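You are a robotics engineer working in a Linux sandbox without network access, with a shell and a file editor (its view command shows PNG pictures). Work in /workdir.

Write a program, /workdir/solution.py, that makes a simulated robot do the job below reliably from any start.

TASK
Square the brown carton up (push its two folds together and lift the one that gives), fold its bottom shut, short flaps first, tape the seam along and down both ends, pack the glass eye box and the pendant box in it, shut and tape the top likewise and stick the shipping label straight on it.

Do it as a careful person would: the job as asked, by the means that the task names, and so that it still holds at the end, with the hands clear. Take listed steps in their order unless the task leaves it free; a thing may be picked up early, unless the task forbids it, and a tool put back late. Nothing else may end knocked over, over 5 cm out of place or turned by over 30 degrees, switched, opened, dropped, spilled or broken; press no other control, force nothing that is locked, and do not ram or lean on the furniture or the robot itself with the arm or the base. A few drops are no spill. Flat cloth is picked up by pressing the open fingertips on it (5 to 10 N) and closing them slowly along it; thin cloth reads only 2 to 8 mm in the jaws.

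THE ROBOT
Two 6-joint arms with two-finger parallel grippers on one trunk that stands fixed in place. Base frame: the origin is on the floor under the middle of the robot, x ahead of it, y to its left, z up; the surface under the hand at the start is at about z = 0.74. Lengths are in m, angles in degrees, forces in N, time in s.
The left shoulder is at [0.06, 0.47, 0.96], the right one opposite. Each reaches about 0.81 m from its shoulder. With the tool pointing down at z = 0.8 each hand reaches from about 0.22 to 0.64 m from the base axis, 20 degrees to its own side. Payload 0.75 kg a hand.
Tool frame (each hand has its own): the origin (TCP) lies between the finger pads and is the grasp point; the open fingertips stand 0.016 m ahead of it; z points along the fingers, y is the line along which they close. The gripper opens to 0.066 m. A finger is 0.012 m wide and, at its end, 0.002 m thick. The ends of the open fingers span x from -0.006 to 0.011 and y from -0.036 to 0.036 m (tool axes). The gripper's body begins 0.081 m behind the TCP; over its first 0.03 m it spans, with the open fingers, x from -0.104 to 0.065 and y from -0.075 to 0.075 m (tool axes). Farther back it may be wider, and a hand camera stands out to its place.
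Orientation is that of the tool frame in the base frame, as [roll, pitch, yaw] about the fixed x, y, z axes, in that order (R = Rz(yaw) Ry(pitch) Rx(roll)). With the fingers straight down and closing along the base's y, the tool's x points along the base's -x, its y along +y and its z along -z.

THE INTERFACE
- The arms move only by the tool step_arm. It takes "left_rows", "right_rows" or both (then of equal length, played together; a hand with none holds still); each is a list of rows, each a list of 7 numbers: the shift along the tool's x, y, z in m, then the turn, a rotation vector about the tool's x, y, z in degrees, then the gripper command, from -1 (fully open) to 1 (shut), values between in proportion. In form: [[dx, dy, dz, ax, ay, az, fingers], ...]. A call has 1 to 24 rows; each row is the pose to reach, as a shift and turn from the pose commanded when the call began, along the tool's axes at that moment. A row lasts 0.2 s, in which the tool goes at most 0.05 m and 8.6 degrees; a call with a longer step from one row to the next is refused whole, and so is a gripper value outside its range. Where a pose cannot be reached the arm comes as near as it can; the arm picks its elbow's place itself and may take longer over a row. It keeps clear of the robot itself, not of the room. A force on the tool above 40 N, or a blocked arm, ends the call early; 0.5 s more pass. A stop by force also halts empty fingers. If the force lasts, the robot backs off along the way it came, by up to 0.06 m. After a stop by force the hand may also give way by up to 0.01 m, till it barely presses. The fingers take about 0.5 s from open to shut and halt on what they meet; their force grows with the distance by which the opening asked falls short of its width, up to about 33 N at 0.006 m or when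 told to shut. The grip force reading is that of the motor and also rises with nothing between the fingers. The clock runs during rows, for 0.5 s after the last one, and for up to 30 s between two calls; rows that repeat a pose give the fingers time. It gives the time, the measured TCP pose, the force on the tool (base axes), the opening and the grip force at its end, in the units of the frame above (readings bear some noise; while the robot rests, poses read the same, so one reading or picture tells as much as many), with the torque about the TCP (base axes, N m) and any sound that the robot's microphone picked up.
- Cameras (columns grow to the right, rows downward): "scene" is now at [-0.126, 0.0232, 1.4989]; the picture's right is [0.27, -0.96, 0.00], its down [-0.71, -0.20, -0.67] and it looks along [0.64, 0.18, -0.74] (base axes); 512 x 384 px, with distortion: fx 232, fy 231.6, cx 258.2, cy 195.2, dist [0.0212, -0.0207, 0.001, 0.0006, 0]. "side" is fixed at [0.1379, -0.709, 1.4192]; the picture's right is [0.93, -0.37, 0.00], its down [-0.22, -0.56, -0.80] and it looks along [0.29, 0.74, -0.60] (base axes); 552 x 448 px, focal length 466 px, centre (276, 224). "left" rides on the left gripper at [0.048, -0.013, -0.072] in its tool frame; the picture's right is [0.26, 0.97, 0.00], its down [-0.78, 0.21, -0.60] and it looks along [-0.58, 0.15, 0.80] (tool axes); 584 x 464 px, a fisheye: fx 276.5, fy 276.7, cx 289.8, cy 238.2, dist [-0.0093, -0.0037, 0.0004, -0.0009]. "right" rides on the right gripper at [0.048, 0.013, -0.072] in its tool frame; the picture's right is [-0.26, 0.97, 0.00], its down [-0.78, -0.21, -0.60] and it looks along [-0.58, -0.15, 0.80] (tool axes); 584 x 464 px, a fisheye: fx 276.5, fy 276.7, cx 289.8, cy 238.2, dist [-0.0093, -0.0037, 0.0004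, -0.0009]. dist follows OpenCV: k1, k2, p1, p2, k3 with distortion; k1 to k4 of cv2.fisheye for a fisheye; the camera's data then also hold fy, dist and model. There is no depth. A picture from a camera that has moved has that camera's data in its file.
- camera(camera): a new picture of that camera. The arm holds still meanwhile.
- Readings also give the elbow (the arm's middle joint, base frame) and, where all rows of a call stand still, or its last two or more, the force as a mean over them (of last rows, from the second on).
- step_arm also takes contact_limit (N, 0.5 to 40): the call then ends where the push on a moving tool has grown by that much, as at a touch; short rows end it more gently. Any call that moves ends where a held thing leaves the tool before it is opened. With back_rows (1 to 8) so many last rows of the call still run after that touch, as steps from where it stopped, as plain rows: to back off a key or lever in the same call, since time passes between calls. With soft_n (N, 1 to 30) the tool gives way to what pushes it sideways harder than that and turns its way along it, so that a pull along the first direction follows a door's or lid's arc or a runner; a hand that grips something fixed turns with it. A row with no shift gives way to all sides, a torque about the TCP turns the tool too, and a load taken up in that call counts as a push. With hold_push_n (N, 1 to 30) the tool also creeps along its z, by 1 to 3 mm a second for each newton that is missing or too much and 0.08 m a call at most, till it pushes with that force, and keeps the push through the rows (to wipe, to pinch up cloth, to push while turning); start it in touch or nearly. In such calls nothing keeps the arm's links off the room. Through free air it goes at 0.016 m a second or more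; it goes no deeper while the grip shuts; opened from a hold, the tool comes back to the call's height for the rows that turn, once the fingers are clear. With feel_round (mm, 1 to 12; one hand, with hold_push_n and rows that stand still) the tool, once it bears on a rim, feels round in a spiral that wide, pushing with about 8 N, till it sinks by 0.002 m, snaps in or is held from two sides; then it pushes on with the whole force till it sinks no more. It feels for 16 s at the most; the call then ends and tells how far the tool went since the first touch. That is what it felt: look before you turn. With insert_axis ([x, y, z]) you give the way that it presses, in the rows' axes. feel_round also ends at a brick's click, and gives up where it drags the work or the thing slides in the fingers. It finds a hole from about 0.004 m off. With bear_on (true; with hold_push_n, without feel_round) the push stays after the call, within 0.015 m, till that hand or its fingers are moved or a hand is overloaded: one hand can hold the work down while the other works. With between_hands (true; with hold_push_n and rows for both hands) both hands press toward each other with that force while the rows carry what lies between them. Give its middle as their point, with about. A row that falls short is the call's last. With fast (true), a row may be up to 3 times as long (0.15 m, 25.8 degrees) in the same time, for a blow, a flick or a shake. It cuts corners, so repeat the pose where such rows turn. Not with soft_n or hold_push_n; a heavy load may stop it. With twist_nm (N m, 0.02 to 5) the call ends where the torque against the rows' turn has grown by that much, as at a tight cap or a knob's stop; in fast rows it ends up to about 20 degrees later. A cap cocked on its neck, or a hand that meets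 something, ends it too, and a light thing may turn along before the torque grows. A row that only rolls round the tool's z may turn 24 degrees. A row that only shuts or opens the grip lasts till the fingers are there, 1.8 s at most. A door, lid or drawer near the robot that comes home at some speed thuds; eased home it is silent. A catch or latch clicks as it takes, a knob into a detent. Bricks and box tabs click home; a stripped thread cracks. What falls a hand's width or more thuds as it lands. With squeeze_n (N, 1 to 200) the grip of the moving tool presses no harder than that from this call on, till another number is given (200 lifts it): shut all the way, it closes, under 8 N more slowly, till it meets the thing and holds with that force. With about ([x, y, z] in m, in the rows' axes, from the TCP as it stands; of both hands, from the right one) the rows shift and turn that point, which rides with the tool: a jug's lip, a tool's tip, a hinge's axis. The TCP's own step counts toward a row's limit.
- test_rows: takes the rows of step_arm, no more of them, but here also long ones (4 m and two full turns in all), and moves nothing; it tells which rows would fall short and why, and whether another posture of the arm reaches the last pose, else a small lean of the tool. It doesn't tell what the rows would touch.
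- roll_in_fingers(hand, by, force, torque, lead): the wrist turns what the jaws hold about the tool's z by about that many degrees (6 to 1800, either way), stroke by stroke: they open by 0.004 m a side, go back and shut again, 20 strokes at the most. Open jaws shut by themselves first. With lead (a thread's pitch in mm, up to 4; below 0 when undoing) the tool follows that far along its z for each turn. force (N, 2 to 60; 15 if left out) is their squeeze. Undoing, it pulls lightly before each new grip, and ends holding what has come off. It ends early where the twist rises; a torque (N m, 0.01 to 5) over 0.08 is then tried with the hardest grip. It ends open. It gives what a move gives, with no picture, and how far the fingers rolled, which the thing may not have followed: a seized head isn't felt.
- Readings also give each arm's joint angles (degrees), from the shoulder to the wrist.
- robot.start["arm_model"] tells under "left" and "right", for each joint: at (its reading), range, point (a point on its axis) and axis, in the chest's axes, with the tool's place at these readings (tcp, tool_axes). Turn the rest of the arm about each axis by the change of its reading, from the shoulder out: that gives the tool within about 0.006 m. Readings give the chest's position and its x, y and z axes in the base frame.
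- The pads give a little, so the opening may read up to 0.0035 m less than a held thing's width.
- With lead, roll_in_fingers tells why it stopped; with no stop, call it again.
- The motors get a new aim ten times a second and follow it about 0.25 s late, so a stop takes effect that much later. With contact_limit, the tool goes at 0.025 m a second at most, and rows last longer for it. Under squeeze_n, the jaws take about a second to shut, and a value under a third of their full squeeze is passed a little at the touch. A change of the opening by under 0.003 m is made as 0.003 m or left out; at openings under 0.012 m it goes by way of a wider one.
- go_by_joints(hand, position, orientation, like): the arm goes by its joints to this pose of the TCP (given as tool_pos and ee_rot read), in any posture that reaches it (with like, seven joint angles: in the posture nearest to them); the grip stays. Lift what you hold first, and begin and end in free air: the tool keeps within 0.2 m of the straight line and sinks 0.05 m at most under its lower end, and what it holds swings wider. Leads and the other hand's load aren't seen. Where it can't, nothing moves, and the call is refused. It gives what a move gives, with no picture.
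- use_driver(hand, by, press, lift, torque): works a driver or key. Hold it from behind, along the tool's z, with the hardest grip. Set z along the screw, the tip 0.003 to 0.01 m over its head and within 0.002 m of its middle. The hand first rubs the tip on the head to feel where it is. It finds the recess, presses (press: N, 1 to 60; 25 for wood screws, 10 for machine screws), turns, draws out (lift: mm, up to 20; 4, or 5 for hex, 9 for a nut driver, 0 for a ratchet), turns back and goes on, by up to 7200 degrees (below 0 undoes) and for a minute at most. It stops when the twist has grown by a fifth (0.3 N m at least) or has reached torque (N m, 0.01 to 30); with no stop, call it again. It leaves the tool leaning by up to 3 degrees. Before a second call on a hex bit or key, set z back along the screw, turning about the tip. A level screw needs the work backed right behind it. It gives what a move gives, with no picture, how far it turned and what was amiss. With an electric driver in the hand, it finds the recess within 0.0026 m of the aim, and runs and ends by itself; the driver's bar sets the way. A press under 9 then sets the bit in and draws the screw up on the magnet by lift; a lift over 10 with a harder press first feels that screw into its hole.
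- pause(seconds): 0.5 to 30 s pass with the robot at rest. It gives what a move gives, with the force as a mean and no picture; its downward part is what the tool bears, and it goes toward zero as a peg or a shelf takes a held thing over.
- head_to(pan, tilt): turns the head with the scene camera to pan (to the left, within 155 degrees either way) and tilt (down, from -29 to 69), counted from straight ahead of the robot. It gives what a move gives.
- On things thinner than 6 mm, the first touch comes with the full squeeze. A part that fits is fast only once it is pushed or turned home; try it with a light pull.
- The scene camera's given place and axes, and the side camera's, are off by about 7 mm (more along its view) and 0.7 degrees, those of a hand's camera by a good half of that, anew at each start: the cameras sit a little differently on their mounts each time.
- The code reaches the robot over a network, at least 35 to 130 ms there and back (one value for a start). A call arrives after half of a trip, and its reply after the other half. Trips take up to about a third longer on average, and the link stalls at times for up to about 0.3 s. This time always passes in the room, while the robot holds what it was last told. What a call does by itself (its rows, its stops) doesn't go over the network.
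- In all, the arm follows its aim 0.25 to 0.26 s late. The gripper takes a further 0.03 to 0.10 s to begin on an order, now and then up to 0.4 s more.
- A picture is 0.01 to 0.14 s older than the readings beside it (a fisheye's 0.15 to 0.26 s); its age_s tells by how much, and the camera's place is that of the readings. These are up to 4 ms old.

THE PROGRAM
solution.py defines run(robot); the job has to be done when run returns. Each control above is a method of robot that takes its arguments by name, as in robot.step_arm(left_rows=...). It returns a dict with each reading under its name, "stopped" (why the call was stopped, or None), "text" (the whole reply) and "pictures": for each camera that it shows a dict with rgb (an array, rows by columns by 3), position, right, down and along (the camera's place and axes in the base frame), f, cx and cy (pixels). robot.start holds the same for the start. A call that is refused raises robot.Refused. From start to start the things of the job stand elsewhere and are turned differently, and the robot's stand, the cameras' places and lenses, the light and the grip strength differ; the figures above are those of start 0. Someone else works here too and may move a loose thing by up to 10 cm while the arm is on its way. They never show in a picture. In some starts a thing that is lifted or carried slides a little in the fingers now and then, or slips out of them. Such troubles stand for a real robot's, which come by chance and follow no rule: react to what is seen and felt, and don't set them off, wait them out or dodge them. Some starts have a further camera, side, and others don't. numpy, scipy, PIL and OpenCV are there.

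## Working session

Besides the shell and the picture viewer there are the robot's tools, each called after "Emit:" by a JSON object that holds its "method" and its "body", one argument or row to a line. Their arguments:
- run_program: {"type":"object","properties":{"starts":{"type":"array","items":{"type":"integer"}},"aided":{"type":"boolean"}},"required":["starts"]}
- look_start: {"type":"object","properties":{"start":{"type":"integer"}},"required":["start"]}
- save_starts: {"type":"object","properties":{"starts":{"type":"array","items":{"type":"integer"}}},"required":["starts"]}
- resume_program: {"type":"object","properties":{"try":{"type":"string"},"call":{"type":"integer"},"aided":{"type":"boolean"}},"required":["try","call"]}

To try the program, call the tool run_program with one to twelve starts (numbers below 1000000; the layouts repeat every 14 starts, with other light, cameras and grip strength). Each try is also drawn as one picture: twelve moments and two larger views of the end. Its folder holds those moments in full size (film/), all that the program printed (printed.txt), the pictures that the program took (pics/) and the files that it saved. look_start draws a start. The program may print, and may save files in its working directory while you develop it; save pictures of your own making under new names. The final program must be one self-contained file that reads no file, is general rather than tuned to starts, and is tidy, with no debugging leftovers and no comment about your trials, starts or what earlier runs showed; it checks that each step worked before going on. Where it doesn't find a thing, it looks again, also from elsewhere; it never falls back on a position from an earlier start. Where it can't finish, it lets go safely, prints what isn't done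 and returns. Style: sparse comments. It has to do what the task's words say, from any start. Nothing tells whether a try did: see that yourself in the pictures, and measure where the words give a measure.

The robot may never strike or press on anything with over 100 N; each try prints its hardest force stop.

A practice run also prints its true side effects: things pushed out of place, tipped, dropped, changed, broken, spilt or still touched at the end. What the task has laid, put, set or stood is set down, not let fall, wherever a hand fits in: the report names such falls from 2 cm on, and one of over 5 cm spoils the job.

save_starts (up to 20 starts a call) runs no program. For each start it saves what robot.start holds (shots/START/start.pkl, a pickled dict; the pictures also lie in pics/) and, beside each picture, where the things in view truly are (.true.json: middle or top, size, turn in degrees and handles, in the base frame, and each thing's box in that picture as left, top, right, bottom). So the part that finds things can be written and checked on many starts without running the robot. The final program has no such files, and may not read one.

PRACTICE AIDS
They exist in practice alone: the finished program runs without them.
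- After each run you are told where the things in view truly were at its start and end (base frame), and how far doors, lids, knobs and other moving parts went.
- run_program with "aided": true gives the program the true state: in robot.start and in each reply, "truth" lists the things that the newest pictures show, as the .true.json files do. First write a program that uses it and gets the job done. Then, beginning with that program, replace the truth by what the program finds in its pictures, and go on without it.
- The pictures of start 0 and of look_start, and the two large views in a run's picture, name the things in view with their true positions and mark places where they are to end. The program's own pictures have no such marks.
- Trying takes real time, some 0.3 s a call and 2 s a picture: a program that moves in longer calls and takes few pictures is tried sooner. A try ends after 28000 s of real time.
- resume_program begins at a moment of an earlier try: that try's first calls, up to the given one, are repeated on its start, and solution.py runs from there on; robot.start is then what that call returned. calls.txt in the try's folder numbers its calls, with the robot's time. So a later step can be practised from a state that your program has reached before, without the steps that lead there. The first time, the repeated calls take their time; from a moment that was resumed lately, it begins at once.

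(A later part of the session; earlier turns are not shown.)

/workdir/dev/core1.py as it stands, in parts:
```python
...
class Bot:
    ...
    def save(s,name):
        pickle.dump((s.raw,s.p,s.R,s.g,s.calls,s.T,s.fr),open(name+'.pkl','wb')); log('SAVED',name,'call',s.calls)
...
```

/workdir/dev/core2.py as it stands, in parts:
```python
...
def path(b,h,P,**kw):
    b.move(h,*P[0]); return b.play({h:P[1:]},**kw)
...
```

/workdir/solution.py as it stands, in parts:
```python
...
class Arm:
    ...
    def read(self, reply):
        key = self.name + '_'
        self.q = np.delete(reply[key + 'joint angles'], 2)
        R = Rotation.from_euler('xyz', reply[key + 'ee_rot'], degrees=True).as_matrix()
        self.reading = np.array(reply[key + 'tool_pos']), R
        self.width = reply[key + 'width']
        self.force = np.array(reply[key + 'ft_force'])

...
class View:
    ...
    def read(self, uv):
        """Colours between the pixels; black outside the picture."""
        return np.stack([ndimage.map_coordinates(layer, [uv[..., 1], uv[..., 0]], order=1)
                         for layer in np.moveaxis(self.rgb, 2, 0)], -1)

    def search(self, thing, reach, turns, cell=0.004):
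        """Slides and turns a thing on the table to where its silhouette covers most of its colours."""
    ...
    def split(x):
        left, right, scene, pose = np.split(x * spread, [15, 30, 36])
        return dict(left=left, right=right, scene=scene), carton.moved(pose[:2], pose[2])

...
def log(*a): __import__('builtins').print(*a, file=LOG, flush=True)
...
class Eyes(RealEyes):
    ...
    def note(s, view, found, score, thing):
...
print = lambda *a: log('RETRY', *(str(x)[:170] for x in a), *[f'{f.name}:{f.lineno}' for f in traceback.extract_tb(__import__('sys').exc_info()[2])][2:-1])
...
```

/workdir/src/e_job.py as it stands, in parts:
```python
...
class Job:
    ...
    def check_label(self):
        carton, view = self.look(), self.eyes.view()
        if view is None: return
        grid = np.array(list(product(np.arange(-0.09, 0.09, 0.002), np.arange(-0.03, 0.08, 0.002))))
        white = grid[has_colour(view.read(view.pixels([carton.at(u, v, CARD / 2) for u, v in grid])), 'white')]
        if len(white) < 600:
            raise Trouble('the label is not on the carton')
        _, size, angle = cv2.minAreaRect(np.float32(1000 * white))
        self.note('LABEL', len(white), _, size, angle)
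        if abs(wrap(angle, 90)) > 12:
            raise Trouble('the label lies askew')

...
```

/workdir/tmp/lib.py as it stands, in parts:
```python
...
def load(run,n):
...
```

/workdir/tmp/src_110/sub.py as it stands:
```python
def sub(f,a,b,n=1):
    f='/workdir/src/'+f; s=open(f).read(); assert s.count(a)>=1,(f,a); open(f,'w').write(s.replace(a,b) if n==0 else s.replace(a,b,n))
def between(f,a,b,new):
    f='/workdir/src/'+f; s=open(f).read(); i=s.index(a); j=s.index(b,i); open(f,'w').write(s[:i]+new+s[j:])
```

```bash
cd /workdir/src; cat > /tmp/ed.py <<'EOF'
from sub import *
sub('e_job.py','''        _, size, angle = cv2.minAreaRect(np.float32(1000 * white))
        self.note('LABEL', len(white), _, size, angle)
''','''        angle = cv2.minAreaRect(np.float32(1000 * white))[2]
        self.note('LABEL', len(white), angle)
''')
EOF
PYTHONPATH=. python3 /tmp/ed.py
cat > final.py <<'EOF'
#!/usr/bin/env python3
# final.py [out] : the program without harness and dev lines
import sys,glob,re,ast
src=''.join(open(f).read() for f in sorted(glob.glob('/workdir/src/[a-g]_*.py')))
src=''.join(l for l in src.splitlines(True) if not re.match(r'\s*(self\.(note|snap|peek)\(.*\)|if view is None: return.*)\s*$',l))
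tree=ast.parse(src)
loads={n.id for n in ast.walk(tree) if isinstance(n,ast.Name) and isinstance(n.ctx,ast.Load)}|{n.attr for n in ast.walk(tree) if isinstance(n,ast.Attribute) and isinstance(n.ctx,ast.Load)}
for n in ast.walk(tree):
    if isinstance(n,(ast.FunctionDef,ast.ClassDef)) and n.name not in loads and n.name not in('run','__init__'): print('unused def',n.name)
    if isinstance(n,(ast.Import,ast.ImportFrom)):
        for a in n.names:
            if (a.asname or a.name) not in loads: print('unused import',a.name)
    if isinstance(n,ast.Name) and isinstance(n.ctx,ast.Store) and n.id not in loads and n.id!='_': print('unused name',n.id,n.lineno)
    if isinstance(n,ast.Attribute) and isinstance(n.ctx,ast.Store) and n.attr not in loads: print('unused attr',n.attr,n.lineno)
    if isinstance(n,ast.FunctionDef):
        L={m.id for m in ast.walk(n) if isinstance(m,ast.Name) and isinstance(m.ctx,ast.Load)}
        nl={x for m in ast.walk(n) if isinstance(m,ast.Nonlocal) for x in m.names}
        for m in ast.walk(n):
            if isinstance(m,ast.Name) and isinstance(m.ctx,ast.Store) and m.id not in L|nl|{'_'}: print('unused local',n.name,m.id,m.lineno)
        for a in n.args.args:
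            if a.arg not in L|{'self','_'}: print('unused arg',n.name,a.arg)
for w in ('note','snap','peek','truth','view is None'):
    for i,l in enumerate(src.split('\n')):
        if re.search(r'\.'+w+r'\b|truth|view is None',l): print('LEFT',i+1,l.strip()[:100])
out=sys.argv[1] if sys.argv[1:] else '/workdir/solution.py'
open(out,'w').write(src); print(out,len(src.split('\n')),'lines, longest',max(map(len,src.split('\n'))))
EOF
python3 final.py; cd ..; python3 -c "import solution"; W=150 ./dr 'XXX' | head -20; sed -n 1,185p src/c_things.py
```

```text
/workdir/solution.py 1955 lines, longest 141
[0] 
[1] 
[2] 
[3] 
[4] 
[5] 
[6] 
[7] 
[8] 
[9] 
[10] 
[11] 
[12] 
[13] 

# ---------------------------------------------------------------- the things

INNER, WALL, CARD, FLAP = np.array([0.21, 0.184]), 0.086, 0.0035, 0.094
HALF_LONG, HALF_WIDE = (INNER + CARD) / 2
FLAT = 2
FLAPS = 'LRFK'  # the short flaps at -u and +u, the long ones at -v and +v


@dataclass
class Carton:
    """Own axes: u along the seam, v across it, w toward the end being worked on.

    That end faces up at pitch 0 and the robot at pitch 90. The walls meet at `shear` degrees.
    """
    centre: np.ndarray
    az: float
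    pitch: float = 0.0
    shear: float = 90.0
    flaps: dict = field(default_factory=lambda: dict.fromkeys(FLAPS, 0.0))
    far_end_shut: bool = False

    @property
    def R(self):
        return rot(Z, self.az) @ rot(X, self.pitch)

    def at(self, u, v, w):
        """A point measured from the middle of the rim."""
        return self.centre + self.R @ [u, v, w + WALL / 2]

    def hinge(self, name, angle):
        """Middle of a flap's crease and the directions up the flap, to its inner side and along the crease."""
        slant = np.array([cos(self.shear), sin(self.shear), 0])
        sign = -1 if name in 'LF' else 1
        if name in 'LR':
            middle, crease, outward = sign * INNER[0] / 2 * X - 0.004 * Z, slant, sign * np.cross(slant, Z)
        else:
            middle, crease, outward = sign * INNER[1] / 2 * slant, X, sign * Y
        up, inner = Z * cos(angle) - outward * sin(angle), -outward * cos(angle) - Z * sin(angle)
        return self.at(*middle + outward * CARD / 2), self.R @ up, self.R @ inner, self.R @ crease

    def pinch(self, name, angle, aside, lean, grip, back=0.0, radius=0.074):
        """Jaws round a short flap, aside from its middle and leaning along its edge."""
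        hinge, up, _, crease = self.hinge(name, angle)
        R = frame(crease * sin(lean) - up * cos(lean), np.cross(up, crease))
        return hinge + up * radius + crease * aside - back * R[:, 2], R, grip

    def push(self, name, angle, radius, aside, R, grip=SHUT, off=0.003):
        """Fingertip on the outer face of a flap."""
        hinge, up, inner, crease = self.hinge(name, angle)
        return by_tip(hinge + up * radius + crease * aside - inner * off, R, grip)

    def on_wall(self, toward, aside, gap, lift=0.0):
        """Open fingers against the wall that lies behind the heading `toward`, in the carton's axes."""
        half = (HALF_WIDE if toward % 180 else HALF_LONG) + CARD / 2
        return by_tip(self.at(*rot(Z, toward) @ [-half - gap, aside, lift - 0.022]), self.R @ tool(toward, 28), OPEN)

    def on_corner(self, toward, gap, lift=0.0):
        """Open fingers astride the upright edge that lies behind the diagonal heading `toward`."""
        way = rot(Z, toward) @ X
        corner = -np.sign(way) * [HALF_LONG + CARD / 2, HALF_WIDE + CARD / 2, 0]
        return by_tip(self.at(*corner + (0.028 - gap) * way + (lift - 0.022) * Z), self.R @ tool(toward, 28), OPEN)

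    def with_flaps(self, **angles):
        return replace(self, flaps={**self.flaps, **angles})

    def with_shear(self, shear):
        """The same carton lying on the same wall."""
        move = INNER[1] / 2 * np.array([cos(shear) - cos(self.shear), sin(shear) - sin(self.shear), 0])
        return replace(self, centre=self.centre + self.R @ move, shear=shear)

    def placed(self, xy, az):
        return replace(self, centre=np.array([xy[0], xy[1], self.centre[2]]), az=az)

    def moved(self, by, angle):
        return self.placed(self.centre[:2] + by, self.az + angle)

    def raised(self, by):
        return replace(self, centre=self.centre + by * Z)

    def way_to(self, xy, az):
        count = 1 + int(max(abs(az - self.az) / 3.5, np.linalg.norm(xy - self.centre[:2]) / 0.008))
        return [self.placed(mix(self.centre[:2], xy, i / count), mix(self.az, az, i / count)) for i in range(1, count + 1)]

    def parts(self):
        return dict(card=self.panels())

    def panels(self):
        """Walls and flaps as (centre, axes, size)."""
        out = []
        for name in FLAPS:
            length = INNER[int(name in 'LR')]
            hinge, up, inner, crease = self.hinge(name, 0)
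            middle = hinge - up * ((hinge - self.centre) @ up)
            out.append((middle, np.c_[up, inner, crease], (WALL, CARD, length + 2 * CARD * sin(self.shear))))
            for mirror, angle in ((np.eye(3), self.flaps[name]), (np.eye(3) - 2 * np.outer(up, up), 90 * self.far_end_shut)):
                hinge, *axes = self.hinge(name, angle)
                axes = np.column_stack(axes)
                out.append((middle + mirror @ (hinge + axes[:, 0] * FLAP / 2 - middle), mirror @ axes,
                            (FLAP, CARD, length - 0.005)))
        return out


@dataclass
class Block:
    """Something that stands on the table."""
    xy: np.ndarray
    yaw: float
    size: tuple
    colour: str = None

    def moved(self, by, angle):
        return replace(self, xy=self.xy + by, yaw=self.yaw + angle)

    def tumbled(self):
        """The ways in which it may lie."""
        return [self, replace(self, size=np.take(self.size, [0, 2, 1]))]

    def parts(self):
        return {self.colour: self.panels()}

    def at(self, x, y, z):
        return np.array([*self.xy, TABLE]) + rot(Z, self.yaw) @ [x, y, z]

    def panels(self):
        return [(self.at(0, 0, self.size[2] / 2), rot(Z, self.yaw), self.size)]


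def disc(centre, axes, radius, height, count=6):
    """A cylinder made of boxes."""
    size = 2 * radius * cos(90 / count) * 1.008, 2 * radius * sin(90 / count), height
    return [(centre, axes @ rot(Z, 180 * i / count), size) for i in range(count)]


@dataclass
class Gun:
    """Own axes: x from the handle to the roller, z up as it lies on its side."""
    centre: np.ndarray
    R: np.ndarray

    @property
    def yaw(self):
        return heading(self.R[:, 0])

    @property
    def flipped(self):
        return self.R[2, 2] < -0.5

    def at(self, x, y, z):
        return self.centre + self.R @ [x, y, z]

    def moved(self, by, angle):
        return Gun(self.centre + [*by, 0], rot(Z, angle) @ self.R)

    def tumbled(self):
        return [Gun(self.centre, rot(Z, yaw) @ rot(X, roll)) for yaw in (0, 180) for roll in (0, 180)]

    def parts(self):
        roll = disc(self.at(0.0345, 0.008, 0), self.R, 0.0535, 0.05)
        handle = self.at(-0.0895, -0.017, 0), self.R, (0.129, 0.018, 0.03)
        if self.flipped:
            return dict(tape=roll, red=[handle], steel=[(self.at(0.028, -0.005, -0.028), self.R @ rot(Z, -5), (0.126, 0.064, 0.002))])
        return dict(tape=roll, red=[handle, *disc(self.at(0.0345, 0.008, 0.025), self.R, 0.038, 0.001)])

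    def panels(self):
        return [*sum(self.parts().values(), []), (self.at(0.115, -0.03, 0), self.R, (0.077, 0.065, 0.058))]


class Feeder(Block):
    """Placed by the label, which sticks out over its near edge."""

    def tumbled(self):
        return [self]

    def parts(self):
        Q = rot(Z, self.yaw)
        return dict(dark=[(self.at(0.026, 0, 0.037), Q, (0.118, 0.12, 0.074))],
                    white=[(self.at(0, 0, 0.0745), Q, (*self.size[:2], 0.001))])

    def panels(self):
        return sum(self.parts().values(), [])


LABEL = (0.114, 0.092, 0.075)
BOXES = {'pendant box': ((0.13, 0.052, 0.04), 'purple'), 'glass eye box': ((0.11, 0.055, 0.05), 'teal')}
```

Emit:
{"method": "run_program", "body": {
  "starts": [54,55,56,57,58,59]
}}

```text
start 54: the program ran to its end; ended at 2505 s after 1392 calls; force stops 0; side effects: none; picture: runs/115_start54/film.png
truly, at the start (base frame, m): brown carton middle [0.412, -0.028, 0.742], turned -90.0 degrees; glass eye box middle [0.29, 0.163, 0.765], turned -104.0 degrees; brown carton inside top [0.375, -0.028, 0.836], turned -90.0 degrees; pendant box middle [0.4, 0.18, 0.76], turned -93.0 degrees; shipping label middle [0.51, 0.18, 0.815], turned -90.0 degrees; brown carton back bottom flap middle [0.322, -0.212, 0.752], turned to 0.0 degrees (shut 90.0, open 0.0); brown carton left bottom flap middle [0.326, -0.015, 0.749], turned to 0.0 degrees (shut 90.0, open 0.0); brown carton back wall middle [0.412, -0.212, 0.752], turned to 178.0 degrees (shut 90.0, open 0.0); brown carton front bottom flap middle [0.322, -0.028, 0.742], turned to 0.0 degrees (shut 90.0, open 0.0); brown carton left wall middle [0.412, -0.015, 0.749], turned to 2.0 degrees (shut 90.0, open 0.0);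 brown carton back top flap middle [0.502, -0.212, 0.752], turned to 0.0 degrees (shut 90.0, open 0.0); brown carton left top flap middle [0.498, -0.015, 0.749], turned to 0.0 degrees (shut 90.0, open 0.0); brown carton front top flap middle [0.502, -0.028, 0.742], turned to 0.0 degrees (shut 90.0, open 0.0); label feeder middle [0.536, 0.18, 0.777], turned -90.0 degrees; red tape gun middle [0.474, -0.426, 0.769], turned 10.0 degrees
truly, at the end (base frame, m): brown carton middle [0.438, -0.006, 0.785], turned -44.0 degrees; glass eye box middle [0.326, -0.054, 0.772], turned -130.0 degrees; brown carton inside top [0.373, -0.074, 0.748], turned -44.0 degrees; pendant box middle [0.388, -0.109, 0.767], turned -136.0 degrees; shipping label middle [0.409, -0.041, 0.83], turned -133.0 degrees; brown carton back top flap middle [0.343, -0.111, 0.828], turned to 89.6 degrees (shut 90.0, open 0.0); brown carton back wall middle [0.31, -0.144, 0.785], turned to 91.1 degrees (shut 90.0, open 0.0); brown carton right top flap middle [0.417, -0.117, 0.824], turned to 90.0 degrees (shut 90.0, open 0.0); brown carton right wall middle [0.452, -0.149, 0.785], turned to 88.9 degrees (shut 90.0, open 0.0); red tape gun middle [0.473, -0.425, 0.769], turned 12.0 degrees; brown carton left top flap middle [0.332, -0.033, 0.824], turned to 90.0 degrees (shut 90.0, open 0.0); brown carton front top flap middle [0.406, -0.04, 0.828], turned to 90.2 degrees (shut 90.0, open 0.0); brown carton back bottom flap middle [0.343, -0.111, 0.742], turned to 90.0 degrees (shut 90.0, open 0.0); brown carton right bottom flap middle [0.417, -0.117, 0.745], turned to 89.7 degrees (shut 90.0, open 0.0); label feeder middle [0.536, 0.18, 0.777], turned -90.0 degrees; brown carton left wall middle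 [0.297, -0.001, 0.785], turned to 88.9 degrees (shut 90.0, open 0.0)
truly, parts that move: brown carton back bottom flap turns from 90 (shut) to 0 (open) degrees: 0 at the start, -5.5 to 90.3 on the way, 90 at the end; brown carton left bottom flap turns from 90 (shut) to 0 (open) degrees: 0 at the start, -40.9 to 95.4 on the way, 89.7 at the end; brown carton back wall turns from 90 (shut) to 0 (open) degrees: 178 at the start, 45 to 178 on the way, 91.1 at the end; brown carton front bottom flap turns from 90 (shut) to 0 (open) degrees: 0 at the start, -1.3 to 90.4 on the way, 90 at the end; brown carton left wall turns from 90 (shut) to 0 (open) degrees: 2 at the start, 2 to 135 on the way, 88.9 at the end; brown carton back top flap turns from 90 (shut) to 0 (open) degrees: 0 at the start, -5.6 to 90.3 on the way, 89.6 at the end; brown carton left top flap turns from 90 (shut) to 0 (open) degrees: 0 at the start, -40.6 to 95.5 on the way, 90 at the end; brown carton front top flap turns from 90 (shut) to 0 (open) degrees: 0 at the start, -3.2 to 90.4 on the way, 90.2 at the end
the tape did not tear off where it should; trying again
the tape did not come over the rim; trying again
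the tape did not come over the rim; trying again
the tape does not cover the seam and the end; trying again
the tape did not tear off where it should; trying again
the tape did not tear off where it should; trying again
the tape did not tear off where it should; trying again
the tape does not cover the seam and the end; trying again
the tape does not cover the seam and the end; trying again
the tape did not tear off where it should; trying again
the tape did not tear off where it should; trying again
The carton is packed, taped and labelled.

start 55: the program ran to its end; ended at 1325 s after 720 calls; force stops 0; side effects: none; picture: runs/115_start55/film.png
truly, at the start (base frame, m): brown carton middle [0.362, 0.072, 0.742], turned -90.0 degrees; glass eye box middle [0.262, 0.275, 0.765], turned -86.0 degrees; brown carton inside top [0.325, 0.072, 0.836], turned -90.0 degrees; pendant box middle [0.349, 0.3, 0.76], turned -94.0 degrees; shipping label middle [0.46, 0.28, 0.815], turned -90.0 degrees; brown carton left bottom flap middle [0.276, 0.085, 0.749], turned to 0.0 degrees (shut 90.0, open 0.0); brown carton front bottom flap middle [0.272, 0.072, 0.742], turned to 0.0 degrees (shut 90.0, open 0.0); brown carton left wall middle [0.362, 0.085, 0.749], turned to 2.0 degrees (shut 90.0, open 0.0); brown carton back bottom flap middle [0.272, -0.112, 0.752], turned to 0.0 degrees (shut 90.0, open 0.0); brown carton back wall middle [0.362, -0.112, 0.752], turned to 178.0 degrees (shut 90.0, open 0.0); brown carton left top flap middle [0.448, 0.085, 0.749], turned to 0.0 degrees (shut 90.0, open 0.0); brown carton front top flap middle [0.452, 0.072, 0.742], turned to 0.0 degrees (shut 90.0, open 0.0); brown carton back top flap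 middle [0.452, -0.112, 0.752], turned to 0.0 degrees (shut 90.0, open 0.0); label feeder middle [0.486, 0.28, 0.777], turned -90.0 degrees; red tape gun middle [0.424, -0.326, 0.769], turned 10.0 degrees
truly, at the end (base frame, m): brown carton middle [0.438, -0.009, 0.785], turned -44.0 degrees; glass eye box middle [0.331, -0.051, 0.772], turned -131.0 degrees; brown carton inside top [0.373, -0.077, 0.748], turned -44.0 degrees; pendant box middle [0.389, -0.111, 0.767], turned 47.0 degrees; shipping label middle [0.401, -0.048, 0.83], turned -135.0 degrees; brown carton back top flap middle [0.344, -0.115, 0.828], turned to 90.0 degrees (shut 90.0, open 0.0); red tape gun middle [0.421, -0.329, 0.769], turned 10.0 degrees; brown carton back wall middle [0.312, -0.149, 0.785], turned to 91.8 degrees (shut 90.0, open 0.0); brown carton right top flap middle [0.417, -0.121, 0.824], turned to 90.0 degrees (shut 90.0, open 0.0); label feeder middle [0.486, 0.28, 0.777], turned -90.0 degrees; brown carton right wall middle [0.452, -0.153, 0.785], turned to 88.2 degrees (shut 90.0, open 0.0); brown carton left top flap middle [0.332, -0.037, 0.824], turned to 90.0 degrees (shut 90.0, open 0.0); brown carton back bottom flap middle [0.344, -0.115, 0.742], turned to 90.0 degrees (shut 90.0, open 0.0); brown carton front top flap middle [0.406, -0.043, 0.828], turned to 90.2 degrees (shut 90.0, open 0.0); brown carton right bottom flap middle [0.417, -0.121, 0.745], turned to 89.7 degrees (shut 90.0, open 0.0); brown carton left wall middle [0.298, -0.005, 0.785], turned to 88.2 degrees (shut 90.0, open 0.0)
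truly, parts that move: brown carton left bottom flap turns from 90 (shut) to 0 (open) degrees: 0 at the start, -40.4 to 93.8 on the way, 89.7 at the end; brown carton front bottom flap turns from 90 (shut) to 0 (open) degrees: 0 at the start, -1.9 to 90.4 on the way, 90 at the end; brown carton left wall turns from 90 (shut) to 0 (open) degrees: 2 at the start, 2 to 135 on the way, 88.2 at the end; brown carton back bottom flap turns from 90 (shut) to 0 (open) degrees: 0 at the start, -4.9 to 90.3 on the way, 90 at the end; brown carton back wall turns from 90 (shut) to 0 (open) degrees: 178 at the start, 45 to 178 on the way, 91.8 at the end; brown carton left top flap turns from 90 (shut) to 0 (open) degrees: 0 at the start, -40.3 to 95.5 on the way, 90 at the end; brown carton front top flap turns from 90 (shut) to 0 (open) degrees: 0 at the start, -3.8 to 90.4 on the way, 90.2 at the end; brown carton back top flap turns from 90 (shut) to 0 (open) degrees: 0 at the start, -6.4 to 90.3 on the way, 90 at the end
The carton is packed, taped and labelled.

start 56: the program ran to its end; ended at 2160 s after 1196 calls; force stops 0; side effects: none; picture: runs/115_start56/film.png
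truly, at the start (base frame, m): brown carton middle [0.412, -0.028, 0.742], turned -90.0 degrees; glass eye box middle [0.297, 0.156, 0.765], turned -52.0 degrees; brown carton inside top [0.375, -0.028, 0.836], turned -90.0 degrees; pendant box middle [0.402, 0.206, 0.76], turned 94.0 degrees; shipping label middle [0.51, 0.18, 0.815], turned -90.0 degrees; brown carton left bottom flap middle [0.326, -0.015, 0.749], turned to 0.0 degrees (shut 90.0, open 0.0); brown carton front bottom flap middle [0.322, -0.028, 0.742], turned to 0.0 degrees (shut 90.0, open 0.0); brown carton left wall middle [0.412, -0.015, 0.749], turned to 2.0 degrees (shut 90.0, open 0.0); brown carton back bottom flap middle [0.322, -0.212, 0.752], turned to 0.0 degrees (shut 90.0, open 0.0); brown carton back wall middle [0.412, -0.212, 0.752], turned to 178.0 degrees (shut 90.0, open 0.0); brown carton right bottom flap middle [0.326, -0.225, 0.745], turned to -0.0 degrees (shut 90.0, open 0.0); brown carton left top flap middle [0.498, -0.015, 0.749], turned to 0.0 degrees (shut 90.0, open 0.0); brown carton right wall middle [0.412, -0.225, 0.745], turned to 2.0 degrees (shut 90.0, open 0.0); brown carton front top flap middle [0.502, -0.028, 0.742], turned to 0.0 degrees (shut 90.0, open 0.0); label feeder middle [0.536, 0.18, 0.777], turned -90.0 degrees; brown carton back top flap middle [0.502, -0.212, 0.752], turned to 0.0 degrees (shut 90.0, open 0.0)
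truly, at the end (base frame, m): brown carton middle [0.435, -0.005, 0.785], turned -43.0 degrees; glass eye box middle [0.329, -0.048, 0.772], turned -131.0 degrees; brown carton inside top [0.37, -0.074, 0.748], turned -43.0 degrees; pendant box middle [0.379, -0.116, 0.767], turned 44.0 degrees; shipping label middle [0.397, -0.04, 0.83], turned -133.0 degrees; brown carton back top flap middle [0.341, -0.112, 0.828], turned to 89.9 degrees (shut 90.0, open 0.0); brown carton back wall middle [0.309, -0.146, 0.785], turned to 91.8 degrees (shut 90.0, open 0.0); brown carton right top flap middle [0.415, -0.118, 0.824], turned to 90.0 degrees (shut 90.0, open 0.0); brown carton right wall middle [0.449, -0.149, 0.785], turned to 88.2 degrees (shut 90.0, open 0.0); red tape gun middle [0.474, -0.426, 0.769], turned 10.0 degrees; brown carton left top flap middle [0.329, -0.033, 0.824], turned to 90.0 degrees (shut 90.0, open 0.0); brown carton back bottom flap middle [0.341, -0.112, 0.742], turned to 90.0 degrees (shut 90.0, open 0.0); brown carton front top flap middle [0.403, -0.039, 0.828], turned to 90.2 degrees (shut 90.0, open 0.0); brown carton right bottom flap middle [0.415, -0.118, 0.745], turned to 89.8 degrees (shut 90.0, open 0.0); label feeder middle [0.536, 0.18, 0.777], turned -90.0 degrees; brown carton left wall middle [0.294, -0.002, 0.785], turned to 88.2 degrees (shut 90.0, open 0.0)
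truly, parts that move: brown carton left bottom flap turns from 90 (shut) to 0 (open) degrees: 0 at the start, -40.5 to 93.7 on the way, 89.7 at the end; brown carton front bottom flap turns from 90 (shut) to 0 (open) degrees: 0 at the start, -1.6 to 90.4 on the way, 90 at the end; brown carton left wall turns from 90 (shut) to 0 (open) degrees: 2 at the start, 2 to 135 on the way, 88.2 at the end; brown carton back bottom flap turns from 90 (shut) to 0 (open) degrees: 0 at the start, -4.9 to 90.3 on the way, 90 at the end; brown carton back wall turns from 90 (shut) to 0 (open) degrees: 178 at the start, 45 to 178 on the way, 91.8 at the end; brown carton right bottom flap turns from 90 (shut) to 0 (open) degrees: -0 at the start, -41.6 to 94.3 on the way, 89.8 at the end; brown carton left top flap turns from 90 (shut) to 0 (open) degrees: 0 at the start, -40.5 to 96.5 on the way, 90 at the end; brown carton right wall turns from 90 (shut) to 0 (open) degrees: 2 at the start, 2 to 135 on the way, 88.2 at the end
the tape did not tear off where it should; trying again
the tape does not cover the seam and the end; trying again
the tape does not cover the seam and the end; trying again
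the tape did not tear off where it should; trying again
the tape does not cover the seam and the end; trying again
the tape does not cover the seam and the end; trying again
the tape did not tear off where it should; trying again
The carton is packed, taped and labelled.

start 57: the program ran to its end; ended at 1389 s after 732 calls; force stops 0; side effects: none; picture: runs/115_start57/film.png
truly, at the start (base frame, m): brown carton middle [0.39, -0.009, 0.742], turned -88.0 degrees; glass eye box middle [0.313, 0.257, 0.765], turned 107.0 degrees; brown carton inside top [0.352, -0.01, 0.836], turned -88.0 degrees; pendant box middle [0.423, 0.271, 0.76], turned -88.0 degrees; shipping label middle [0.579, 0.175, 0.815], turned -74.0 degrees; brown carton left bottom flap middle [0.303, 0.001, 0.749], turned to 0.0 degrees (shut 90.0, open 0.0); brown carton left wall middle [0.389, 0.004, 0.749], turned to 2.0 degrees (shut 90.0, open 0.0); brown carton front bottom flap middle [0.299, -0.012, 0.742], turned to 0.0 degrees (shut 90.0, open 0.0); brown carton back wall middle [0.396, -0.193, 0.752], turned to 178.0 degrees (shut 90.0, open 0.0); brown carton back bottom flap middle [0.306, -0.197, 0.752], turned to 0.0 degrees (shut 90.0, open 0.0); brown carton left top flap middle [0.475, 0.007, 0.749], turned to 0.0 degrees (shut 90.0, open 0.0); brown carton front top flap middle [0.48, -0.005, 0.742], turned to 0.0 degrees (shut 90.0, open 0.0); brown carton back top flap middle [0.486, -0.19, 0.752], turned to 0.0 degrees (shut 90.0, open 0.0); label feeder middle [0.604, 0.182, 0.777], turned -74.0 degrees
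truly, at the end (base frame, m): brown carton middle [0.439, 0.0, 0.785], turned -43.0 degrees; glass eye box middle [0.333, -0.043, 0.772], turned 55.0 degrees; brown carton inside top [0.375, -0.069, 0.748], turned -43.0 degrees; pendant box middle [0.395, -0.099, 0.767], turned -134.0 degrees; shipping label middle [0.405, -0.041, 0.83], turned -133.0 degrees; brown carton back top flap middle [0.346, -0.107, 0.828], turned to 90.1 degrees (shut 90.0, open 0.0); brown carton back wall middle [0.314, -0.141, 0.785], turned to 91.8 degrees (shut 90.0, open 0.0); brown carton right top flap middle [0.419, -0.113, 0.824], turned to 90.0 degrees (shut 90.0, open 0.0); brown carton right wall middle [0.454, -0.144, 0.785], turned to 88.2 degrees (shut 90.0, open 0.0); brown carton left top flap middle [0.334, -0.029, 0.824], turned to 90.0 degrees (shut 90.0, open 0.0); brown carton back bottom flap middle [0.346, -0.107, 0.742], turned to 90.0 degrees (shut 90.0, open 0.0); brown carton front top flap middle [0.407, -0.034, 0.828], turned to 90.2 degrees (shut 90.0, open 0.0); brown carton right bottom flap middle [0.419, -0.113, 0.745], turned to 89.7 degrees (shut 90.0, open 0.0); red tape gun middle [0.58, -0.383, 0.769], turned -1.0 degrees; brown carton left wall middle [0.299, 0.002, 0.785], turned to 88.2 degrees (shut 90.0, open 0.0); brown carton left bottom flap middle [0.334, -0.029, 0.745], turned to 89.7 degrees (shut 90.0, open 0.0)
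truly, parts that move: brown carton left bottom flap turns from 90 (shut) to 0 (open) degrees: 0 at the start, -41.1 to 95.3 on the way, 89.7 at the end; brown carton left wall turns from 90 (shut) to 0 (open) degrees: 2 at the start, 2 to 135 on the way, 88.2 at the end; brown carton front bottom flap turns from 90 (shut) to 0 (open) degrees: 0 at the start, -1.4 to 90.4 on the way, 90 at the end; brown carton back wall turns from 90 (shut) to 0 (open) degrees: 178 at the start, 45 to 178 on the way, 91.8 at the end; brown carton back bottom flap turns from 90 (shut) to 0 (open) degrees: 0 at the start, -5 to 90.3 on the way, 90 at the end; brown carton left top flap turns from 90 (shut) to 0 (open) degrees: 0 at the start, -40 to 95.2 on the way, 90 at the end; brown carton front top flap turns from 90 (shut) to 0 (open) degrees: 0 at the start, -2.3 to 90.4 on the way, 90.2 at the end; brown carton back top flap turns from 90 (shut) to 0 (open) degrees: 0 at the start, -6.1 to 90.3 on the way, 90.1 at the end
The carton is packed, taped and labelled.

start 58: the program ran to its end; ended at 1497 s after 828 calls; force stops 0; side effects: none; picture: runs/115_start58/film.png
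truly, at the start (base frame, m): brown carton middle [0.308, 0.085, 0.742], turned -88.0 degrees; glass eye box middle [0.254, 0.326, 0.765], turned -88.0 degrees; brown carton inside top [0.271, 0.084, 0.836], turned -88.0 degrees; pendant box middle [0.361, 0.31, 0.76], turned -102.0 degrees; shipping label middle [0.508, 0.294, 0.815], turned -114.0 degrees; brown carton left wall middle [0.307, 0.097, 0.749], turned to 2.0 degrees (shut 90.0, open 0.0); brown carton left bottom flap middle [0.221, 0.095, 0.749], turned to 0.0 degrees (shut 90.0, open 0.0); brown carton front bottom flap middle [0.218, 0.082, 0.742], turned to 0.0 degrees (shut 90.0, open 0.0); brown carton back wall middle [0.313, -0.1, 0.752], turned to 178.0 degrees (shut 90.0, open 0.0); brown carton left top flap middle [0.394, 0.1, 0.749], turned to 0.0 degrees (shut 90.0, open 0.0); brown carton back bottom flap middle [0.223, -0.103, 0.752], turned to 0.0 degrees (shut 90.0, open 0.0); brown carton front top flap middle [0.398, 0.087, 0.742], turned to 0.0 degrees (shut 90.0, open 0.0); brown carton back top flap middle [0.403, -0.098, 0.752], turned to 0.0 degrees (shut 90.0, open 0.0); label feeder middle [0.531, 0.283, 0.777], turned -114.0 degrees; red tape gun middle [0.414, -0.314, 0.769], turned 3.0 degrees
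truly, at the end (base frame, m): brown carton middle [0.435, -0.011, 0.785], turned -44.0 degrees; glass eye box middle [0.325, -0.056, 0.772], turned 52.0 degrees; brown carton inside top [0.369, -0.078, 0.748], turned -44.0 degrees; pendant box middle [0.385, -0.113, 0.767], turned 45.0 degrees; shipping label middle [0.406, -0.05, 0.83], turned -134.0 degrees; brown carton back top flap middle [0.34, -0.116, 0.828], turned to 89.7 degrees (shut 90.0, open 0.0); brown carton back wall middle [0.307, -0.149, 0.785], turned to 91.6 degrees (shut 90.0, open 0.0); brown carton right top flap middle [0.413, -0.123, 0.824], turned to 90.0 degrees (shut 90.0, open 0.0); brown carton right wall middle [0.447, -0.155, 0.785], turned to 88.4 degrees (shut 90.0, open 0.0); red tape gun middle [0.487, -0.315, 0.769], turned 4.0 degrees; label feeder middle [0.531, 0.283, 0.777], turned -114.0 degrees; brown carton left top flap middle [0.329, -0.037, 0.824], turned to 90.0 degrees (shut 90.0, open 0.0); brown carton front top flap middle [0.402, -0.045, 0.828], turned to 90.3 degrees (shut 90.0, open 0.0); brown carton back bottom flap middle [0.34, -0.116, 0.742], turned to 90.0 degrees (shut 90.0, open 0.0); brown carton right bottom flap middle [0.413, -0.123, 0.745], turned to 89.7 degrees (shut 90.0, open 0.0); brown carton left wall middle [0.295, -0.005, 0.785], turned to 88.4 degrees (shut 90.0, open 0.0)
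truly, parts that move: brown carton left wall turns from 90 (shut) to 0 (open) degrees: 2 at the start, 2 to 135 on the way, 88.4 at the end; brown carton left bottom flap turns from 90 (shut) to 0 (open) degrees: 0 at the start, -41.3 to 96.4 on the way, 89.7 at the end; brown carton front bottom flap turns from 90 (shut) to 0 (open) degrees: 0 at the start, -0.7 to 90.3 on the way, 90 at the end; brown carton back wall turns from 90 (shut) to 0 (open) degrees: 178 at the start, 45 to 178 on the way, 91.6 at the end; brown carton left top flap turns from 90 (shut) to 0 (open) degrees: 0 at the start, -40.8 to 94.8 on the way, 90 at the end; brown carton back bottom flap turns from 90 (shut) to 0 (open) degrees: 0 at the start, -4 to 90.3 on the way, 90 at the end; brown carton front top flap turns from 90 (shut) to 0 (open) degrees: 0 at the start, -4.4 to 90.4 on the way, 90.3 at the end; brown carton back top flap turns from 90 (shut) to 0 (open) degrees: 0 at the start, -6.1 to 90.3 on the way, 89.7 at the end
stopped in row 5 (right hand): the held thing left the tool; the commanded pose is now the measured one; trying again
stopped in row 7 (right hand): the held thing left the tool; the commanded pose is now the measured one; trying again
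the tape did not come over the rim; trying again
The carton is packed, taped and labelled.

start 59: the program ran to its end; ended at 2194 s after 1215 calls; force stops 0; side effects: none; picture: runs/115_start59/film.png
truly, at the start (base frame, m): brown carton middle [0.408, -0.042, 0.742], turned -76.0 degrees; glass eye box middle [0.307, 0.154, 0.765], turned -81.0 degrees; brown carton inside top [0.372, -0.051, 0.836], turned -76.0 degrees; pendant box middle [0.402, 0.176, 0.76], turned -92.0 degrees; shipping label middle [0.559, 0.195, 0.815], turned -115.0 degrees; label feeder middle [0.583, 0.185, 0.777], turned -115.0 degrees; brown carton left bottom flap middle [0.321, -0.05, 0.749], turned to 0.0 degrees (shut 90.0, open 0.0); brown carton left wall middle [0.405, -0.03, 0.749], turned to 2.0 degrees (shut 90.0, open 0.0); brown carton front bottom flap middle [0.32, -0.063, 0.742], turned to 0.0 degrees (shut 90.0, open 0.0); brown carton left top flap middle [0.489, -0.009, 0.749], turned to 0.0 degrees (shut 90.0, open 0.0); brown carton front top flap middle [0.495, -0.021, 0.742], turned to 0.0 degrees (shut 90.0, open 0.0); brown carton back bottom flap middle [0.364, -0.243, 0.752], turned to 0.0 degrees (shut 90.0, open 0.0); brown carton right bottom flap middle [0.371, -0.254, 0.745], turned to -0.0 degrees (shut 90.0, open 0.0); brown carton back wall middle [0.451, -0.222, 0.752], turned to 178.0 degrees (shut 90.0, open 0.0); brown carton right wall middle [0.454, -0.234, 0.745], turned to 2.0 degrees (shut 90.0, open 0.0); brown carton back top flap middle [0.539, -0.2, 0.752], turned to 0.0 degrees (shut 90.0, open 0.0)
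truly, at the end (base frame, m): brown carton middle [0.441, -0.007, 0.785], turned -44.0 degrees; glass eye box middle [0.33, -0.057, 0.772], turned -135.0 degrees; brown carton inside top [0.376, -0.075, 0.748], turned -44.0 degrees; pendant box middle [0.389, -0.115, 0.767], turned -133.0 degrees; shipping label middle [0.408, -0.046, 0.83], turned -134.0 degrees; brown carton back top flap middle [0.348, -0.113, 0.828], turned to 90.0 degrees (shut 90.0, open 0.0); brown carton back wall middle [0.315, -0.147, 0.785], turned to 91.8 degrees (shut 90.0, open 0.0); brown carton right top flap middle [0.421, -0.119, 0.824], turned to 90.0 degrees (shut 90.0, open 0.0); brown carton right wall middle [0.456, -0.151, 0.785], turned to 88.2 degrees (shut 90.0, open 0.0); brown carton left top flap middle [0.336, -0.035, 0.824], turned to 90.0 degrees (shut 90.0, open 0.0); brown carton back bottom flap middle [0.348, -0.113, 0.742], turned to 90.0 degrees (shut 90.0, open 0.0); brown carton front top flap middle [0.409, -0.041, 0.828], turned to 90.2 degrees (shut 90.0, open 0.0); brown carton right bottom flap middle [0.421, -0.119, 0.745], turned to 89.8 degrees (shut 90.0, open 0.0); brown carton left wall middle [0.301, -0.003, 0.785], turned to 88.2 degrees (shut 90.0, open 0.0); red tape gun middle [0.573, -0.446, 0.769], turned 10.0 degrees; label feeder middle [0.583, 0.184, 0.777], turned -115.0 degrees
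truly, parts that move: brown carton left bottom flap turns from 90 (shut) to 0 (open) degrees: 0 at the start, -40.8 to 96.2 on the way, 89.7 at the end; brown carton left wall turns from 90 (shut) to 0 (open) degrees: 2 at the start, 2 to 135 on the way, 88.2 at the end; brown carton front bottom flap turns from 90 (shut) to 0 (open) degrees: 0 at the start, -0.6 to 90.4 on the way, 90 at the end; brown carton left top flap turns from 90 (shut) to 0 (open) degrees: 0 at the start, -41.2 to 95.8 on the way, 90 at the end; brown carton front top flap turns from 90 (shut) to 0 (open) degrees: 0 at the start, -2.2 to 90.4 on the way, 90.2 at the end; brown carton back bottom flap turns from 90 (shut) to 0 (open) degrees: 0 at the start, -4.6 to 90.3 on the way, 90 at the end; brown carton right bottom flap turns from 90 (shut) to 0 (open) degrees: -0 at the start, -41.3 to 94.3 on the way, 89.8 at the end; brown carton back wall turns from 90 (shut) to 0 (open) degrees: 178 at the start, 45 to 178 on the way, 91.8 at the end
the tape does not cover the seam and the end; trying again
the tape does not cover the seam and the end; trying again
the tape does not cover the seam and the end; trying again
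the tape does not cover the seam and the end; trying again
the tape does not cover the seam and the end; trying again
the tape does not cover the seam and the end; trying again
the tape does not cover the seam and the end; trying again
The carton is packed, taped and labelled.
```

```bash
cd /workdir; ls runs/115_start54 | head; sed -n 215,262p runs/115_start54/calls.txt | cut -c1-130; ls runs/115_start54/pics | grep png | tr '\n' ' ' | cut -c1-1500
```

```text
calls.txt
film
film.png
pics
printed.txt
solution.py
215 406.2 s step_arm
216 407.1 s step_arm
217 408.5 s step_arm
218 409.4 s step_arm
219 410.8 s step_arm
220 411.8 s step_arm
221 413.1 s step_arm
222 414.1 s step_arm
223 415.7 s step_arm
224 416.6 s step_arm
225 418.2 s step_arm
226 419.1 s step_arm
227 423.3 s step_arm
228 424.8 s step_arm
229 426.9 s step_arm
230 427.9 s step_arm
231 429.5 s step_arm
232 431.4 s step_arm
233 435.0 s step_arm
234 437.1 s step_arm
235 438.5 s step_arm
236 443.8 s step_arm
237 449.2 s step_arm
238 451.6 s step_arm
239 452.9 s step_arm
240 455.1 s step_arm
241 456.9 s step_arm
242 459.0 s step_arm
243 459.1 s camera
244 461.5 s step_arm
245 461.5 s camera
246 463.3 s step_arm
247 464.4 s step_arm
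248 465.4 s step_arm
249 466.2 s step_arm
250 466.3 s camera
251 467.8 s step_arm
252 468.7 s step_arm
253 468.8 s camera
254 470.0 s step_arm
255 471.6 s step_arm
256 475.0 s step_arm
257 476.7 s step_arm
258 479.3 s step_arm
259 480.6 s step_arm
260 481.9 s step_arm
261 487.3 s step_arm
262 492.6 s step_arm
000_left.png 000_right.png 000_scene.png 000_side.png 005_scene.png 006_scene.png 010_left.png 014_left.png 017_left.png 022_left.png 026_left.png 029_left.png 033_left.png 037_left.png 041_scene.png 045_right.png 049_right.png 052_right.png 057_right.png 061_right.png 064_right.png 068_right.png 072_right.png 076_scene.png 077_scene.png 078_scene.png 079_scene.png 080_scene.png 082_scene.png 1009_scene.png 1011_scene.png 1016_right.png 1018_right.png 1032_scene.png 1033_scene.png 1068_scene.png 1070_scene.png 1075_right.png 1077_right.png 108_scene.png 1091_scene.png 1092_scene.png 1127_scene.png 1130_right.png 1134_scene.png 1135_scene.png 1137_scene.png 1143_right.png 1146_right.png 114_scene.png 1160_scene.png 1161_scene.png 1196_scene.png 1199_right.png 1203_scene.png 1204_scene.png 1207_scene.png 1212_right.png 1215_right.png 1230_scene.png 1231_scene.png 124_scene.png 1266_scene.png 1268_scene.png 1273_right.png 1275_right.png 127_scene.png 1289_scene.png 1290_scene.png 1325_scene.png 1327_scene.png 1332_right.png 1337_right.png 133_scene.png 1351_scene.png 1352_scene.png 1387_scene.png 1390_right.png 1392_scene.png 1393_scene.png 1406_scene.png 1407_scene.png 141_scene.png 1426_scene.png 1427_scene.png 150_scene.png 156_scene.png 162_scene.png 164_scene.png 169_scene.png 178_scene.png 182_scene.png 192_scene.png 196_scene.png 200_scene.png 204_scene.png 211_scene.png 214_scene.png 216_right.png 218_right.png 233_scene.png 234_scene.png 271_scene.png 273_scene.png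 278_
```

```bash
cd /workdir; cat > tmp/tvu.py <<'EOF'
# tvu.py run.. : montage of the tape-check pictures of unaided runs
import sys,glob,json,os,numpy as np
from PIL import Image,ImageDraw
ims=[]
for run in sys.argv[1:]:
    fs=sorted(glob.glob(f'/workdir/runs/{run}/pics/*_right.json'),key=lambda f:int(os.path.basename(f).split('_')[0]))
    for f in fs:
        n=int(os.path.basename(f).split('_')[0]); j=json.load(open(f)); p=j.get('position')
        if n>150 and p and p[1]>-0.33 and j['along'][1]>0.2:
            im=Image.open(f[:-4]+'png').convert('RGB').crop((120,40,460,400)).resize((204,216)); ImageDraw.Draw(im).text((3,3),f'{run[9:]}:{n}',fill=(255,0,0)); ims.append(im)
cols=min(7,len(ims)); W=Image.new('RGB',(204*cols,216*((len(ims)+cols-1)//cols)))
for i,m in enumerate(ims): W.paste(m,(i%cols*204,i//cols*216))
W.save('/workdir/tmp/m.png'); print(len(ims))
EOF
python3 tmp/tvu.py 115_start59 115_start56
```

```text
19
```

View /workdir/tmp/m.png

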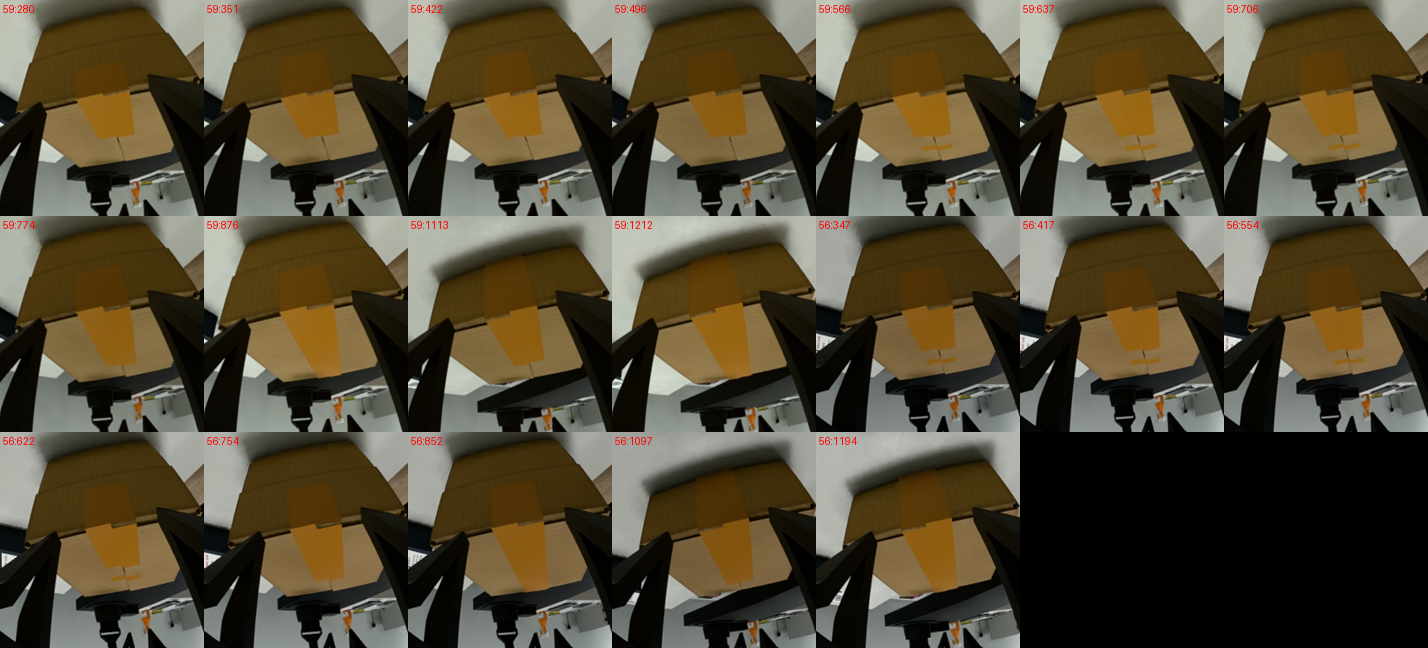

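```bash
cd /workdir; cp solution.py tmp/final_115.py; python3 - <<'EOF'
import re,glob
rows=[]
for f in sorted(glob.glob('/workdir/runs/11[34]_*/log.txt')):
    L=open(f).read().split('\n'); st=''
    for i,l in enumerate(L):
        if l.startswith('STEP'): st=l.split()[1]
        if re.match(r'  GUN \d+ top',l):
            g=lambda x:(lambda m:(int(m[1]),int(m[2])) if m else None)(re.search(r' e-?\d+,-?\d+,(-?\d+) r\d+ F-?\d+,-?\d+,(-?\d+)',x))
            hop,down,top,last=L[i-5],L[i-3],L[i-1],L[i+3]
            tr=re.search(r'true \S+,(-?\d+) dip\d+ \| model \S+,(-?\d+) \| cmd \S+,(-?\d+)',l); h=re.search(r'true \S+,(-?\d+) dip\d+ \| model \S+,(-?\d+) \| cmd \S+,(-?\d+)',L[i-4])
            if h and g(last): rows.append((st,f[23:25],int(tr[1])-(int(tr[3])-int(h[3])+int(h[1])),g(hop),g(down),g(top),g(last),'rip' in last))
for st in('5','7','14','16'):
    print(st,' '.join(f"{r[1]}:{r[2]}/{r[6][0]-r[3][0]}{'' if r[7] else '!'}" for r in rows if r[0]==st))
EOF
```

```text
5 32:12/10 35:10/8 37:16/10 38:21/13 39:14/10 40:20/16 41:17/11 42:18/12 43:13/10 47:14/10 48:8/8! 48:10/9! 48:12/8 50:11/9 51:17/14 53:14/10
7 32:11/9 35:11/9 37:20/14 38:14/9 39:19/14 40:9/7! 40:11/8 41:16/12 42:15/12 43:12/9 47:15/10 48:12/10! 50:11/10 51:19/13 53:15/9 53:12/7!
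14 32:13/11 35:13/11 38:16/9 39:18/14 40:12/9 41:17/13 42:14/12 43:12/8 47:16/11 48:14/10 50:11/9 51:19/14
16 32:12/9 35:11/8 38:14/10 39:15/10 40:12/10 41:17/12 42:15/10 43:10/8 47:16/11 48:8/7 50:11/9 51:18/11
```

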